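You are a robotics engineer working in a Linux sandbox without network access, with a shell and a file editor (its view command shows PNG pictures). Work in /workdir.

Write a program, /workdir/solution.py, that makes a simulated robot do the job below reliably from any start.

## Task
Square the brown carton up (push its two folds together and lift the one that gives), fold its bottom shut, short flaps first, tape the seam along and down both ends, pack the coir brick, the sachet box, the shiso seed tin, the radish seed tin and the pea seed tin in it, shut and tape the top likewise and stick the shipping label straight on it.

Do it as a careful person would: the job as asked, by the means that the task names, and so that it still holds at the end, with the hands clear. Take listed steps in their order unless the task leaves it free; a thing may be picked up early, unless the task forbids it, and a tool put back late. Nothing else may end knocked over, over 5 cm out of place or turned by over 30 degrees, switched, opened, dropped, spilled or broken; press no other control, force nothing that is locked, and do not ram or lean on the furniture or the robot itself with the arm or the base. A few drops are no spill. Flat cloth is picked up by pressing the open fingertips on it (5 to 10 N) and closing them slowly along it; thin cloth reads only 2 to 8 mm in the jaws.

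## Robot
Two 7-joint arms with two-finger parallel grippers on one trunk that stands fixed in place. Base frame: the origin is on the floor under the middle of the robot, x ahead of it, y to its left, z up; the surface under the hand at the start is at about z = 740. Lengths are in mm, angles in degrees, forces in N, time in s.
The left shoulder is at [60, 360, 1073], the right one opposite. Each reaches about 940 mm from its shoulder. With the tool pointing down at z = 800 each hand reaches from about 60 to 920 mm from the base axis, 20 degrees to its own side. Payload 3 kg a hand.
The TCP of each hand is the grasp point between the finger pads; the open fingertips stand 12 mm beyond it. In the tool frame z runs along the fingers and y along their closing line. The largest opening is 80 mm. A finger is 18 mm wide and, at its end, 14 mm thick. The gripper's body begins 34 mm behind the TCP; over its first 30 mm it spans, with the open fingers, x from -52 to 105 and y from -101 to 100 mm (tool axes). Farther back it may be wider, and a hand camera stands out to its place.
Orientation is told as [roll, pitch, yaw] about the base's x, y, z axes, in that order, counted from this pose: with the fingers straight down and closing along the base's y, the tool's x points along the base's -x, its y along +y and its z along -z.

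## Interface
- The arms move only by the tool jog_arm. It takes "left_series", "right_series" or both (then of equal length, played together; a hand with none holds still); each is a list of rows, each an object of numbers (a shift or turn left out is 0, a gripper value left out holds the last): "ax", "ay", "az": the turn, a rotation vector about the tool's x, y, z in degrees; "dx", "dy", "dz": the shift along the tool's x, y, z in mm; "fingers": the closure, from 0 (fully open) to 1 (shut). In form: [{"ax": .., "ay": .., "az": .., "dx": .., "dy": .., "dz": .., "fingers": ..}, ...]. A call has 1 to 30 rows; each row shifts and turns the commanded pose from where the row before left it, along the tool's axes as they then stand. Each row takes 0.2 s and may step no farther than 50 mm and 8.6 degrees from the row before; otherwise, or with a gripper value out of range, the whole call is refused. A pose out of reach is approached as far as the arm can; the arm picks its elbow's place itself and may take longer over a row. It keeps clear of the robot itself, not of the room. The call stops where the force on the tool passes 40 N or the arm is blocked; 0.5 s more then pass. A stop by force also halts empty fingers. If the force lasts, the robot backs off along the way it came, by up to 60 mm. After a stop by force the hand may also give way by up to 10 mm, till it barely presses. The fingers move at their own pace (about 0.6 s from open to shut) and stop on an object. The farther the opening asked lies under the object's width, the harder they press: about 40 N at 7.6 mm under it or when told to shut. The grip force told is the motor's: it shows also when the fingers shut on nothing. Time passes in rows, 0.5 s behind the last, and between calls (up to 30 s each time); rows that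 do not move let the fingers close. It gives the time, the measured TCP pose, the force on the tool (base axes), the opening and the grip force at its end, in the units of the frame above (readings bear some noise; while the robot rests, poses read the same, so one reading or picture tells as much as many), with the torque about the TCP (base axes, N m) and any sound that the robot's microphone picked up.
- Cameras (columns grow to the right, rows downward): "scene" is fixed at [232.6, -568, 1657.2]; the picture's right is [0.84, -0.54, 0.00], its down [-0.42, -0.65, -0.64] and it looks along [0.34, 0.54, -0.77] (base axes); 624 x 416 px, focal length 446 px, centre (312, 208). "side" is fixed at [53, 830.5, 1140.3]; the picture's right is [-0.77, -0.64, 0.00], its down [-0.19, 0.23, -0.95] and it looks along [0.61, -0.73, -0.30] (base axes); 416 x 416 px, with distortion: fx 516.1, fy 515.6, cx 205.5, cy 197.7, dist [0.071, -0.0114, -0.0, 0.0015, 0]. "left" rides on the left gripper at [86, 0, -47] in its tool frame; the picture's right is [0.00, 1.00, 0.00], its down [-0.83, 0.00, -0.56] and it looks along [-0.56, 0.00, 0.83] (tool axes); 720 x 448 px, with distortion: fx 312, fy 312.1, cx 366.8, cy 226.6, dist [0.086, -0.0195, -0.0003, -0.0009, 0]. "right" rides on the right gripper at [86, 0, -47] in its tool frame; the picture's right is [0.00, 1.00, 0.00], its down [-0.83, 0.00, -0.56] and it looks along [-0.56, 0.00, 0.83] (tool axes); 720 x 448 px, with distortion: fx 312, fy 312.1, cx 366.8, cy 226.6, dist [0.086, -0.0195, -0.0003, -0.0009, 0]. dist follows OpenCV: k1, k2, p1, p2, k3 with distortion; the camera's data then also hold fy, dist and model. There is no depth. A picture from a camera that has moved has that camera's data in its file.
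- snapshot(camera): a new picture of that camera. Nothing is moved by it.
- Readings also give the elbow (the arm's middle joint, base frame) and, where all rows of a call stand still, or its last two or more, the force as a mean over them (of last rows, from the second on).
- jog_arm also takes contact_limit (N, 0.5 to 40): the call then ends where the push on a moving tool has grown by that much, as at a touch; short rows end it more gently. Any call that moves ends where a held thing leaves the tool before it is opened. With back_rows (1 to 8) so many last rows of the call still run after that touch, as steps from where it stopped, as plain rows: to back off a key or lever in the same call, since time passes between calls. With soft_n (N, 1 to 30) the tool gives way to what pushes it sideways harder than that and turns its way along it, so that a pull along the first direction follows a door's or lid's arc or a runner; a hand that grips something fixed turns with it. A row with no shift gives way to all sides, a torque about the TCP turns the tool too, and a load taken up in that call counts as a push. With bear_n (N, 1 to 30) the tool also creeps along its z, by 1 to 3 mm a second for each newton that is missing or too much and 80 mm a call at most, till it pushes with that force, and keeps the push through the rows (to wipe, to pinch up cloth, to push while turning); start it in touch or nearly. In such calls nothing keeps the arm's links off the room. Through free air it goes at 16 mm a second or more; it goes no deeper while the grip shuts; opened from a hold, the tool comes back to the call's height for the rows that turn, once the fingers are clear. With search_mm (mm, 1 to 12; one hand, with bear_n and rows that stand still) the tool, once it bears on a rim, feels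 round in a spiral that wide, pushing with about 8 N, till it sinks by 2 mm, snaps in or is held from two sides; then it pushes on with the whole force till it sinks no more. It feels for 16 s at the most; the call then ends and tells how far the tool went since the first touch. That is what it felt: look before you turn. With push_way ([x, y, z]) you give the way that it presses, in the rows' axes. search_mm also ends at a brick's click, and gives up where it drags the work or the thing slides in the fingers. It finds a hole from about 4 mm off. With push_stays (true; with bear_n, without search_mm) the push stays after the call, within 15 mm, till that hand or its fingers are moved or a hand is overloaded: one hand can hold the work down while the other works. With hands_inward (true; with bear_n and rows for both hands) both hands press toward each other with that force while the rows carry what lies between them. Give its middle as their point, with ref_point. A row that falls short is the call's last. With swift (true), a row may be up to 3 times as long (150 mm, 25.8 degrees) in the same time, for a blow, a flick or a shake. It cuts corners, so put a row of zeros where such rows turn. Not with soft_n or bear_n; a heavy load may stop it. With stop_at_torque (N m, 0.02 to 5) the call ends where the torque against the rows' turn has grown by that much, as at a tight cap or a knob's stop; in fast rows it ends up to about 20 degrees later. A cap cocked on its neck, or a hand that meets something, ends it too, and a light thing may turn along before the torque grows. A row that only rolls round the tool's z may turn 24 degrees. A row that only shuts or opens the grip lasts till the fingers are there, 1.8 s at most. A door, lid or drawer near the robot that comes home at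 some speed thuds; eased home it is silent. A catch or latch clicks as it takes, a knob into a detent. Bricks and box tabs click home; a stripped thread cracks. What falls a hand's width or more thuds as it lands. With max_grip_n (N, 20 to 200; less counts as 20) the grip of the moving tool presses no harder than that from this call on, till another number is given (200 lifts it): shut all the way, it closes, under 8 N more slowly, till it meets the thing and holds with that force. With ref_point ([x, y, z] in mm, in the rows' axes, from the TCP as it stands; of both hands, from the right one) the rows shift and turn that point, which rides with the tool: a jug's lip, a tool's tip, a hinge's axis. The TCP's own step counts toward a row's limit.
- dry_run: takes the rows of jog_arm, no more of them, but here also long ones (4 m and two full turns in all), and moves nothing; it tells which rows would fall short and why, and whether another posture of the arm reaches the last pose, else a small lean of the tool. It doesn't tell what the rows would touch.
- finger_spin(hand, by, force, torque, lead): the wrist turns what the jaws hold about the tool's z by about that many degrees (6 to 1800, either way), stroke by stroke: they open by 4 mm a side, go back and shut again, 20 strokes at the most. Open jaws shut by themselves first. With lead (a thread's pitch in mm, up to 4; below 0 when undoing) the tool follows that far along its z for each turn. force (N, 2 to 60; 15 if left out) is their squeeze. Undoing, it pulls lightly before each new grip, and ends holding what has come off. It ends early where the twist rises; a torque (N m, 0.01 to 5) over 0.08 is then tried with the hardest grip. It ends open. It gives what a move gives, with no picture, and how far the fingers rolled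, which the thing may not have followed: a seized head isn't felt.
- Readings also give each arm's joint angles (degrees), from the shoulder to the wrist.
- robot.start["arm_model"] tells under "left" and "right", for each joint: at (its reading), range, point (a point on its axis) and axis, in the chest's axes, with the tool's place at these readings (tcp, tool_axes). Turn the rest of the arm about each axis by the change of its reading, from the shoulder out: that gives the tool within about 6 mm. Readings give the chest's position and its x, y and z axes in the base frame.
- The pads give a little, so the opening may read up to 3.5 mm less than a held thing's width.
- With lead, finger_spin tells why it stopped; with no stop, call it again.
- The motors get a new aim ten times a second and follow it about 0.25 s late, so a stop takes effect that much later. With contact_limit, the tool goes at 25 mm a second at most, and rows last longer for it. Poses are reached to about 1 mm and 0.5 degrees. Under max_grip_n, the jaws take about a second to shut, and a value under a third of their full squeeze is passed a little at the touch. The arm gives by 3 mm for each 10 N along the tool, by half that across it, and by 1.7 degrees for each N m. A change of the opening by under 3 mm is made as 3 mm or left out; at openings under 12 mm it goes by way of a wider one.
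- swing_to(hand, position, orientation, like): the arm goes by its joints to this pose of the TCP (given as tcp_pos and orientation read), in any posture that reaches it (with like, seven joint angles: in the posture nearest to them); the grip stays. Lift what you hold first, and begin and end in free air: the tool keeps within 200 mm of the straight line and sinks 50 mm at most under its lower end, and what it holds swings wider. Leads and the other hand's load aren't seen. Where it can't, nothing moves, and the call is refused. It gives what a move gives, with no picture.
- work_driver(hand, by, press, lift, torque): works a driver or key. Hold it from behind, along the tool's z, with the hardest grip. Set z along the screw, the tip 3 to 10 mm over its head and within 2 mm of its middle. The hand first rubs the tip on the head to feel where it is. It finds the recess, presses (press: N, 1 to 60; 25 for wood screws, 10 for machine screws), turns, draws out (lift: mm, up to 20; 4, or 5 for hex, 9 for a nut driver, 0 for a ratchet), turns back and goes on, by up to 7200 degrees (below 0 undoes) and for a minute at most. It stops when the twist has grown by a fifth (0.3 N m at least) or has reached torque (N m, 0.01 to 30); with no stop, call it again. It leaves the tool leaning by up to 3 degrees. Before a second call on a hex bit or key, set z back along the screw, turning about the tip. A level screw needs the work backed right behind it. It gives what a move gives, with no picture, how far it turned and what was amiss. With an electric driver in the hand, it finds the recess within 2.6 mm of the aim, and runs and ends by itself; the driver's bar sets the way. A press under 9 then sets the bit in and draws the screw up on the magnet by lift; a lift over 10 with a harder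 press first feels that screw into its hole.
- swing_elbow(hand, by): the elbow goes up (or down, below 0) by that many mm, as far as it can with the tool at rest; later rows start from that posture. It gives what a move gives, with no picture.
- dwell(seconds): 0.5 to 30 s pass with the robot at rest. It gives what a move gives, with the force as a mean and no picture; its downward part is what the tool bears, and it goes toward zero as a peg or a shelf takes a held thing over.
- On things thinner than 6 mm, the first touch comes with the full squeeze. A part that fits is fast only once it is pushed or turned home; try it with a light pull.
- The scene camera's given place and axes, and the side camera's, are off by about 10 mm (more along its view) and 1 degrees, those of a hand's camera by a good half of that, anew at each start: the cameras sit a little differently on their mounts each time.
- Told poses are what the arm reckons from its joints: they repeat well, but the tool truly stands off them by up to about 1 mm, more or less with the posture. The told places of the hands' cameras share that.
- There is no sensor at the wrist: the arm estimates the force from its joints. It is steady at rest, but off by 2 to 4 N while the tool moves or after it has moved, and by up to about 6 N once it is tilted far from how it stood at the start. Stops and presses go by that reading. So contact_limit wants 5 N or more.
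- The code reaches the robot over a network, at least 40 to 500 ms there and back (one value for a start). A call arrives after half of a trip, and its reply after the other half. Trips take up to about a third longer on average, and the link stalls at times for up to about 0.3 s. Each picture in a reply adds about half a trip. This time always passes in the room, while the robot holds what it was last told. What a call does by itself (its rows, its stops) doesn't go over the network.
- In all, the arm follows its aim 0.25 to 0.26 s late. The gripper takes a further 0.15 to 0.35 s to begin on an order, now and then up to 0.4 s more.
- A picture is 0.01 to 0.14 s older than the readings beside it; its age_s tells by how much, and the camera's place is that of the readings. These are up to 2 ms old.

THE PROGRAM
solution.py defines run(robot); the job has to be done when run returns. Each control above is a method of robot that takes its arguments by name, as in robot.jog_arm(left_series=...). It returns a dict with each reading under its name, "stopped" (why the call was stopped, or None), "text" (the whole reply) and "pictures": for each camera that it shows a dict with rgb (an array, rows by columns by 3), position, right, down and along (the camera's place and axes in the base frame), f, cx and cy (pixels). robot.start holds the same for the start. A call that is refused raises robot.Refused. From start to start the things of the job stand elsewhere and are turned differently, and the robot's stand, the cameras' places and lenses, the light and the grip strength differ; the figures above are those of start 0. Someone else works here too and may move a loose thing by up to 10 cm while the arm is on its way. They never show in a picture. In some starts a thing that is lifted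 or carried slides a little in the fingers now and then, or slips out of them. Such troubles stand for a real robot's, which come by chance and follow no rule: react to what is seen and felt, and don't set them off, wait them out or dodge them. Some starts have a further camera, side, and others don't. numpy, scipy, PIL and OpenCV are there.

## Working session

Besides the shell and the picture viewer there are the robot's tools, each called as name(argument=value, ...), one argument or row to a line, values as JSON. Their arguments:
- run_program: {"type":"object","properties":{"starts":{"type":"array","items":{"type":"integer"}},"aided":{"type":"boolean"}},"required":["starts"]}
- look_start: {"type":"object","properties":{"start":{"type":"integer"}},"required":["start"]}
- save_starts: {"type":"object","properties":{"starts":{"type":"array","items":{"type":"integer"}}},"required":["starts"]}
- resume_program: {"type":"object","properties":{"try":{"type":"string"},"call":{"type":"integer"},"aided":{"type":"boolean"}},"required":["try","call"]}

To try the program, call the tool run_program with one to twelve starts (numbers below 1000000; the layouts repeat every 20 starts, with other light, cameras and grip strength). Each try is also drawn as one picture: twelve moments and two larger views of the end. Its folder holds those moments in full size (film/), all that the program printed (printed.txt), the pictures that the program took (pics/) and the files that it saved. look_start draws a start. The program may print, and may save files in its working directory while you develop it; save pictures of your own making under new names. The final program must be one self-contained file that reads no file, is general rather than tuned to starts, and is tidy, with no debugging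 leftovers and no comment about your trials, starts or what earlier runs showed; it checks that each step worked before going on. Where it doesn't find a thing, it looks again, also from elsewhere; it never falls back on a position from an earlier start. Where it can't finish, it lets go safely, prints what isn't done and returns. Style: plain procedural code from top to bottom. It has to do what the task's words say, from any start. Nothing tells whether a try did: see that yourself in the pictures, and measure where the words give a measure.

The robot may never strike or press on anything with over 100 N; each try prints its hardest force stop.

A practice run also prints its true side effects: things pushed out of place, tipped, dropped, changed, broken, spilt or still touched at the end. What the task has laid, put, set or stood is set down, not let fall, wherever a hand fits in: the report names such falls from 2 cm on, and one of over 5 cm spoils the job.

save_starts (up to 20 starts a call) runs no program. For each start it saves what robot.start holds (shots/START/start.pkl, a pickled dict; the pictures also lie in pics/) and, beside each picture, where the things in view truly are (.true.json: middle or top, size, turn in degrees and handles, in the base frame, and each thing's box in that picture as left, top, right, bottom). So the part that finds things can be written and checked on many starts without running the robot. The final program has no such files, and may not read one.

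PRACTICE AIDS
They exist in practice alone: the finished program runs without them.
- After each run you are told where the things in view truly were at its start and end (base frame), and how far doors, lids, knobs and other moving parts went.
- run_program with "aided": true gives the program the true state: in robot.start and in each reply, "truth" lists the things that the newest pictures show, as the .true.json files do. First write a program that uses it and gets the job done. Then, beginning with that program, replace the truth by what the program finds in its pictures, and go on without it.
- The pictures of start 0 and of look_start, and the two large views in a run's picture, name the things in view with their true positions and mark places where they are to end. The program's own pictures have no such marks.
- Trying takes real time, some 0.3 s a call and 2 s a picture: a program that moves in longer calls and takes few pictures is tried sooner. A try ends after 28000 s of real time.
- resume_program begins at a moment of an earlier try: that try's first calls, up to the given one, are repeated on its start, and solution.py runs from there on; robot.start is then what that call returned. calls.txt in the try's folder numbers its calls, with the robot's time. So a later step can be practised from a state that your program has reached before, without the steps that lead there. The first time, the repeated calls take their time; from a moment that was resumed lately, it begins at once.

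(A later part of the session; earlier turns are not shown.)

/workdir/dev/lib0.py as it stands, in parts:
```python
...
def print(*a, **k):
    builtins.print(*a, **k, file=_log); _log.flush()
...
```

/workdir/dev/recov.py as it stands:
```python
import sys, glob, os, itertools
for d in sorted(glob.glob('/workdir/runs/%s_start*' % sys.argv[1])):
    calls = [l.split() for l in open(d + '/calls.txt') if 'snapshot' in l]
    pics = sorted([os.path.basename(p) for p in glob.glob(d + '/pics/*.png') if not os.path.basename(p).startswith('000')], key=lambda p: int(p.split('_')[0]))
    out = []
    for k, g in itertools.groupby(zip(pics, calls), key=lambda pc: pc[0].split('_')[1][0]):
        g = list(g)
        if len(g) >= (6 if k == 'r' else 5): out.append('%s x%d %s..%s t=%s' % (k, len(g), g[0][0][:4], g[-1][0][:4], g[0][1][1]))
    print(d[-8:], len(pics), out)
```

```bash
cd /workdir; python3 dev/tapes.py 151 0 5; cp /tmp/m.png /tmp/m1.png; python3 dev/tapes.py 151 5 10; cp /tmp/m.png /tmp/m2.png; cd dev; python3 recov.py 151; cat tapes.py; ls ../runs/151_start902
```

```text
start902 4 182 182
start904 4 185 185
start906 4 168 168
start907 4 172 172
start908 4 211 211
start910 4 163 163
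start911 4 167 167
start912 4 186 186
start915 4 163 163
start917 4 206 206
start902 182 ['l x7 596_..618_ t=878.4']
start904 185 ['l x7 590_..614_ t=1030.9']
start906 168 []
start907 172 []
start908 211 ['r x18 268_..338_ t=377.8', 'l x7 664_..683_ t=1032.3']
start910 163 []
start911 167 []
start912 186 ['l x7 559_..579_ t=871.8']
start915 163 []
start917 206 ['r x18 366_..433_ t=570.7', 'l x7 733_..753_ t=1196.0']
import sys, glob, cv2, numpy as np, json, os
rows = []
for d in sorted(glob.glob('/workdir/runs/%s_start*' % sys.argv[1]))[int(sys.argv[2]):int(sys.argv[3])]:
    calls = [l.split() for l in open(d + '/calls.txt')]
    pics = sorted([p for p in glob.glob(d + '/pics/*.png') if not os.path.basename(p).startswith('000')], key=lambda p: int(os.path.basename(p).split('_')[0]))
    ends, n, k = [], 0, 0
    for c in calls:
        if c[3] == 'snapshot':
            if n >= 30 and pics[k - 1].endswith('right.png') and pics[k - 2].endswith('right.png') and pics[k].endswith('left.png') and pics[k + 1].endswith('right.png'): ends.append(k + 1)
            n = 0; k += 1
        else: n += 1
    print(d[-8:], len(ends), k, len(pics))
    row = []
    for e in (ends[:2] + ends[-2:]) + [len(pics) - 1]:
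        im = cv2.imread(pics[e])[20:300, 210:530]
        im = np.clip(im * (115 / np.percentile(im, 60)), 0, 255).astype(np.uint8)
        cv2.putText(im, '%s %s' % (d[-3:], os.path.basename(pics[e])[:4]), (4, 16), 0, .55, (0, 255, 255), 1); row.append(im)
    row += [np.zeros_like(row[0])] * (5 - len(row)); rows.append(np.hstack(row))
cv2.imwrite('/tmp/m.png', np.vstack(rows))
calls.txt
film
film.png
pics
printed.txt
solution.py
```

View /tmp/m1.png

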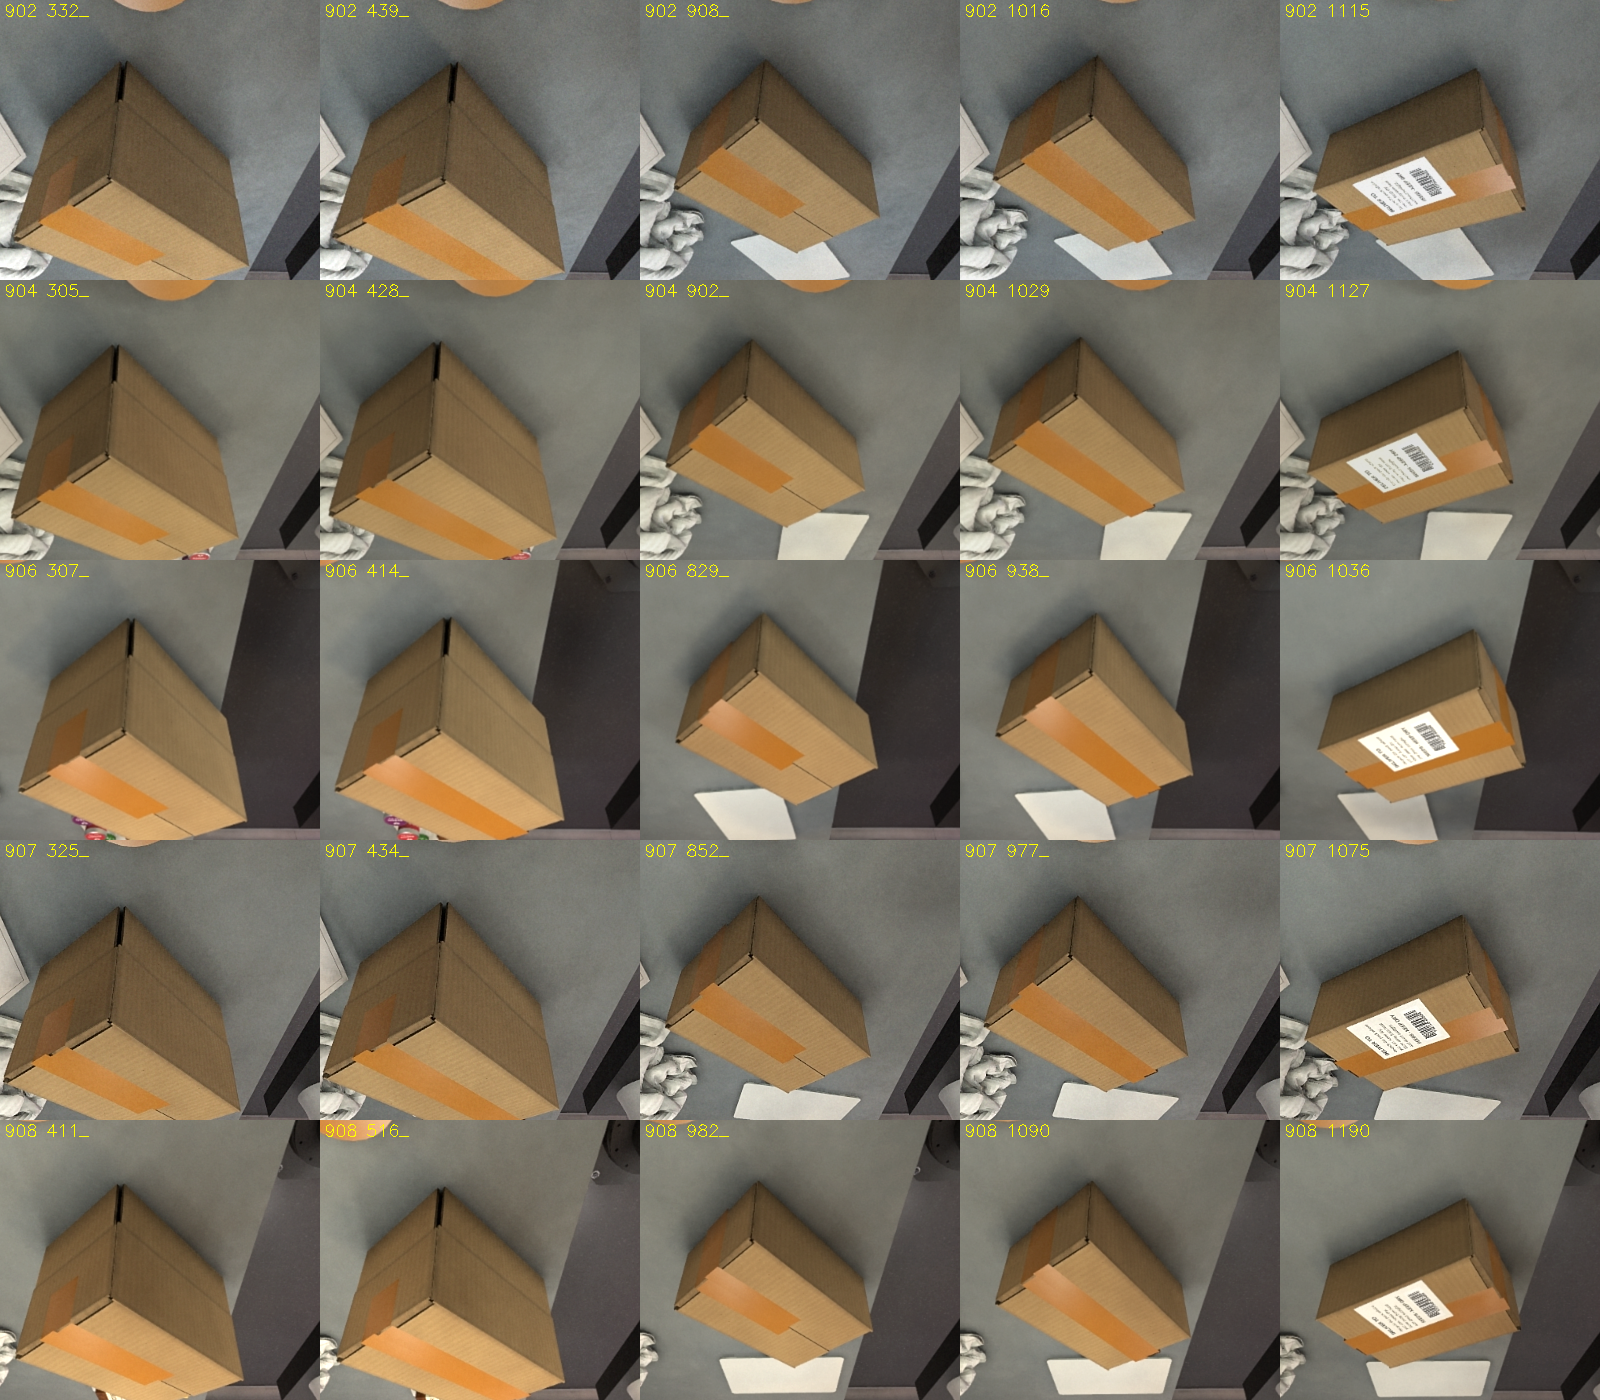

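View /tmp/m2.png

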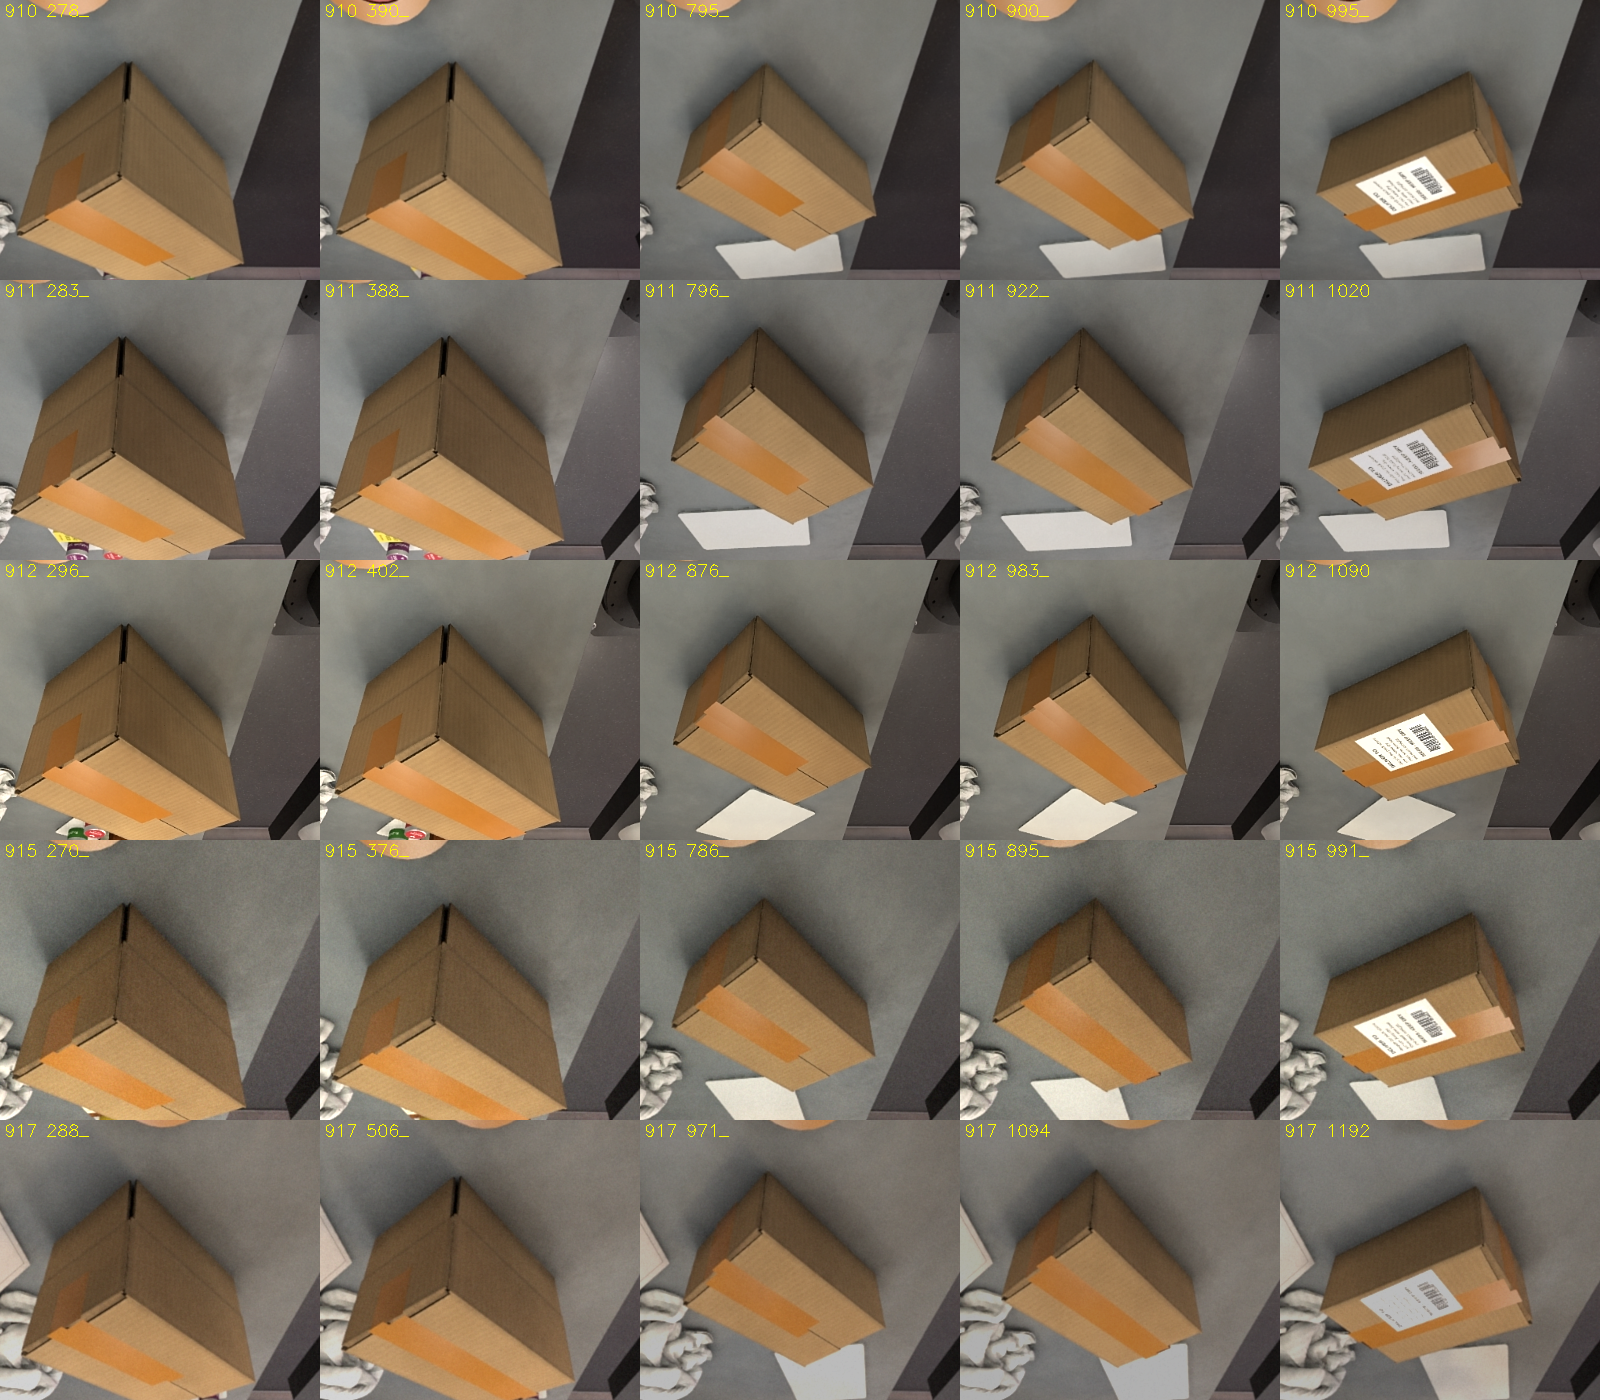

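```bash
cd /workdir; cat dev/recov.py; for s in 902 904 908 912 917; do echo == $s; cat runs/151_start$s/printed.txt; done; sed -n 560,640p runs/151_start902/calls.txt | cut -c1-150
```

```text
import sys, glob, os, itertools
for d in sorted(glob.glob('/workdir/runs/%s_start*' % sys.argv[1])):
    calls = [l.split() for l in open(d + '/calls.txt') if 'snapshot' in l]
    pics = sorted([os.path.basename(p) for p in glob.glob(d + '/pics/*.png') if not os.path.basename(p).startswith('000')], key=lambda p: int(p.split('_')[0]))
    out = []
    for k, g in itertools.groupby(zip(pics, calls), key=lambda pc: pc[0].split('_')[1][0]):
        g = list(g)
        if len(g) >= (6 if k == 'r' else 5): out.append('%s x%d %s..%s t=%s' % (k, len(g), g[0][0][:4], g[-1][0][:4], g[0][1][1]))
    print(d[-8:], len(pics), out)
== 902
The carton is packed, taped and labelled.
== 904
The carton is packed, taped and labelled.
== 908
The carton is packed, taped and labelled.
== 912
The carton is packed, taped and labelled.
== 917
The carton is packed, taped and labelled.
560 905.9 s swing_to
561 906.7 s jog_arm
562 907.5 s jog_arm
563 908.5 s jog_arm
564 909.3 s jog_arm
565 909.4 s snapshot
566 909.5 s snapshot
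567 912.1 s swing_to
568 913.0 s jog_arm
569 914.1 s jog_arm
570 915.7 s jog_arm
571 916.9 s jog_arm
572 917.0 s snapshot
573 917.2 s snapshot
574 917.3 s snapshot
575 919.3 s jog_arm
576 920.5 s jog_arm
577 920.6 s snapshot
578 923.9 s jog_arm
579 925.6 s jog_arm
580 926.8 s jog_arm
581 928.0 s jog_arm
582 929.6 s jog_arm
583 933.8 s jog_arm
584 935.4 s jog_arm
585 938.8 s jog_arm
586 940.0 s jog_arm
587 941.2 s jog_arm
588 942.4 s jog_arm
589 943.8 s jog_arm
590 945.2 s jog_arm
591 945.3 s snapshot
592 947.4 s jog_arm
593 951.8 s jog_arm
594 952.6 s jog_arm
595 953.5 s jog_arm
596 954.7 s jog_arm
597 954.8 s snapshot
598 954.9 s snapshot
599 957.5 s swing_to
600 959.3 s swing_to
601 961.1 s swing_to
602 962.9 s swing_to
603 963.9 s jog_arm
604 965.2 s jog_arm
605 966.7 s jog_arm
606 967.9 s jog_arm
607 968.0 s snapshot
608 968.2 s snapshot
609 968.4 s snapshot
610 971.0 s jog_arm
611 972.2 s jog_arm
612 972.4 s snapshot
613 975.7 s jog_arm
614 977.4 s jog_arm
615 978.6 s jog_arm
616 979.8 s jog_arm
617 981.4 s jog_arm
618 985.6 s jog_arm
619 987.2 s jog_arm
620 990.6 s jog_arm
621 991.8 s jog_arm
622 992.8 s jog_arm
623 994.0 s jog_arm
624 995.4 s jog_arm
625 996.8 s jog_arm
626 996.9 s snapshot
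627 999.2 s jog_arm
628 1003.2 s jog_arm
629 1004.0 s jog_arm
630 1004.8 s jog_arm
631 1006.1 s jog_arm
632 1006.2 s snapshot
633 1006.3 s snapshot
634 1008.5 s jog_arm
635 1009.5 s jog_arm
636 1011.0 s jog_arm
637 1012.2 s jog_arm
638 1012.3 s snapshot
639 1012.5 s snapshot
640 1012.7 s snapshot
```

```bash
cd /workdir; cat > dev/mm.py <<'EOF'
import sys, glob, os, cv2, numpy as np
# mm.py run lo hi [cam]  -> montage of pictures numbered lo..hi
rows = []
for spec in sys.argv[1:]:
    run, lo, hi, cam = spec.split(':')
    pics = sorted(glob.glob('/workdir/runs/%s/pics/*%s.png' % (run, cam)), key=lambda p: int(os.path.basename(p).split('_')[0]))
    for p in pics:
        n = int(os.path.basename(p).split('_')[0])
        if int(lo) <= n <= int(hi):
            im = cv2.resize(cv2.imread(p), (320, 200), interpolation=cv2.INTER_AREA)
            cv2.putText(im, '%s %d' % (run[-3:], n), (4, 16), 0, .55, (0, 255, 255), 1); rows.append(im)
while len(rows) % 5: rows.append(np.zeros_like(rows[0]))
cv2.imwrite('/tmp/m.png', np.vstack([np.hstack(rows[i:i + 5]) for i in range(0, len(rows), 5)]))
print(len(rows))
EOF
python3 dev/mm.py 151_start902:570:790:left
```

```text
40
```

View /tmp/m.png

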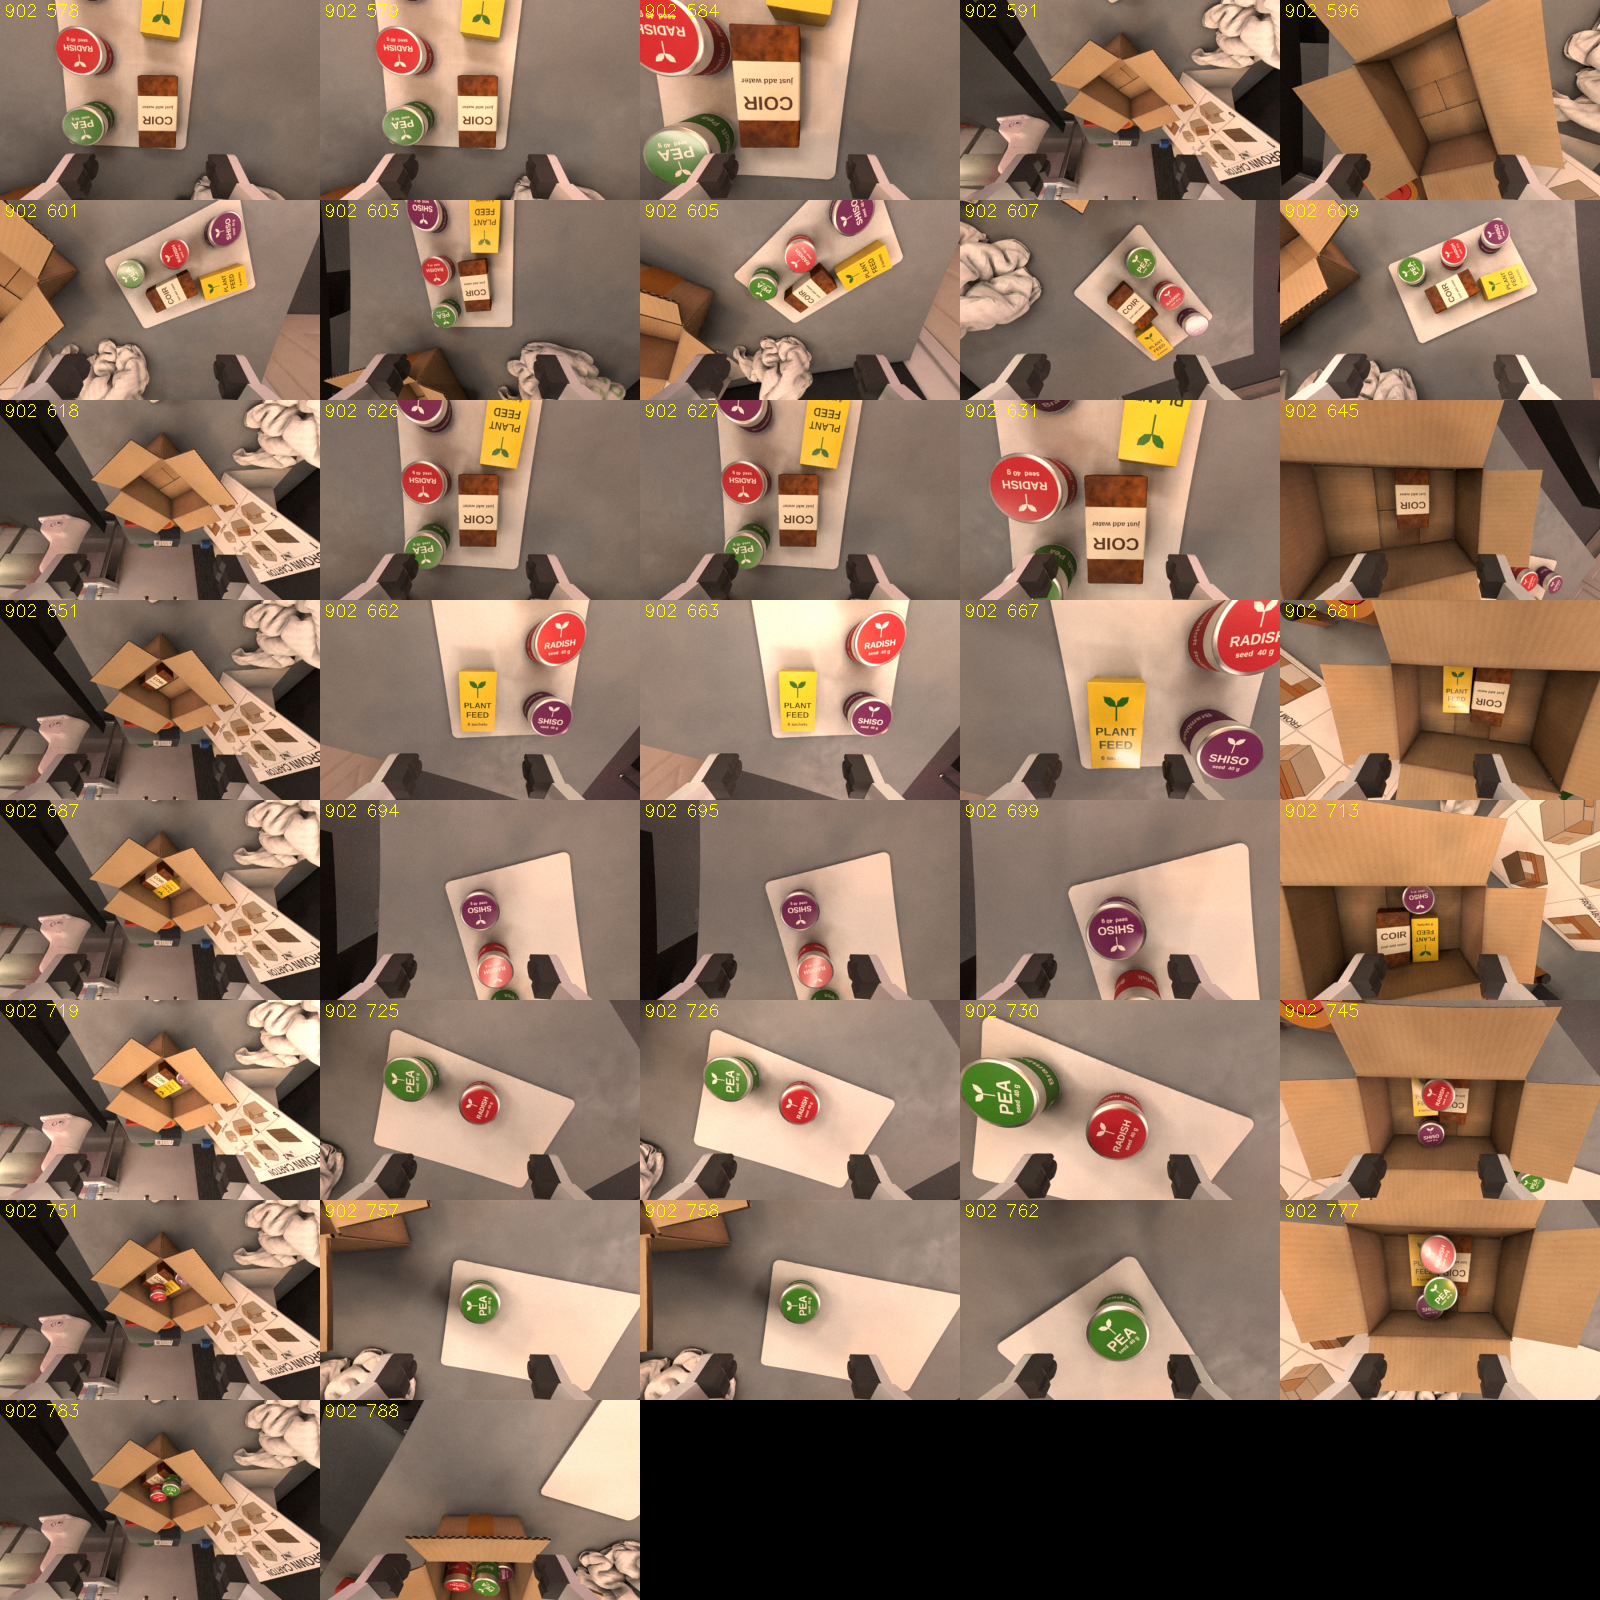

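```bash
cd /workdir; python3 dev/mm.py 151_start904:570:606:left 151_start912:540:572:left 151_start908:645:678:left 151_start917:715:745:left; cp /tmp/m.png /tmp/m1.png; python3 dev/mm.py 151_start908:255:345:right 151_start917:350:440:right; cp /tmp/m.png /tmp/m2.png
```

```text
35
40
```

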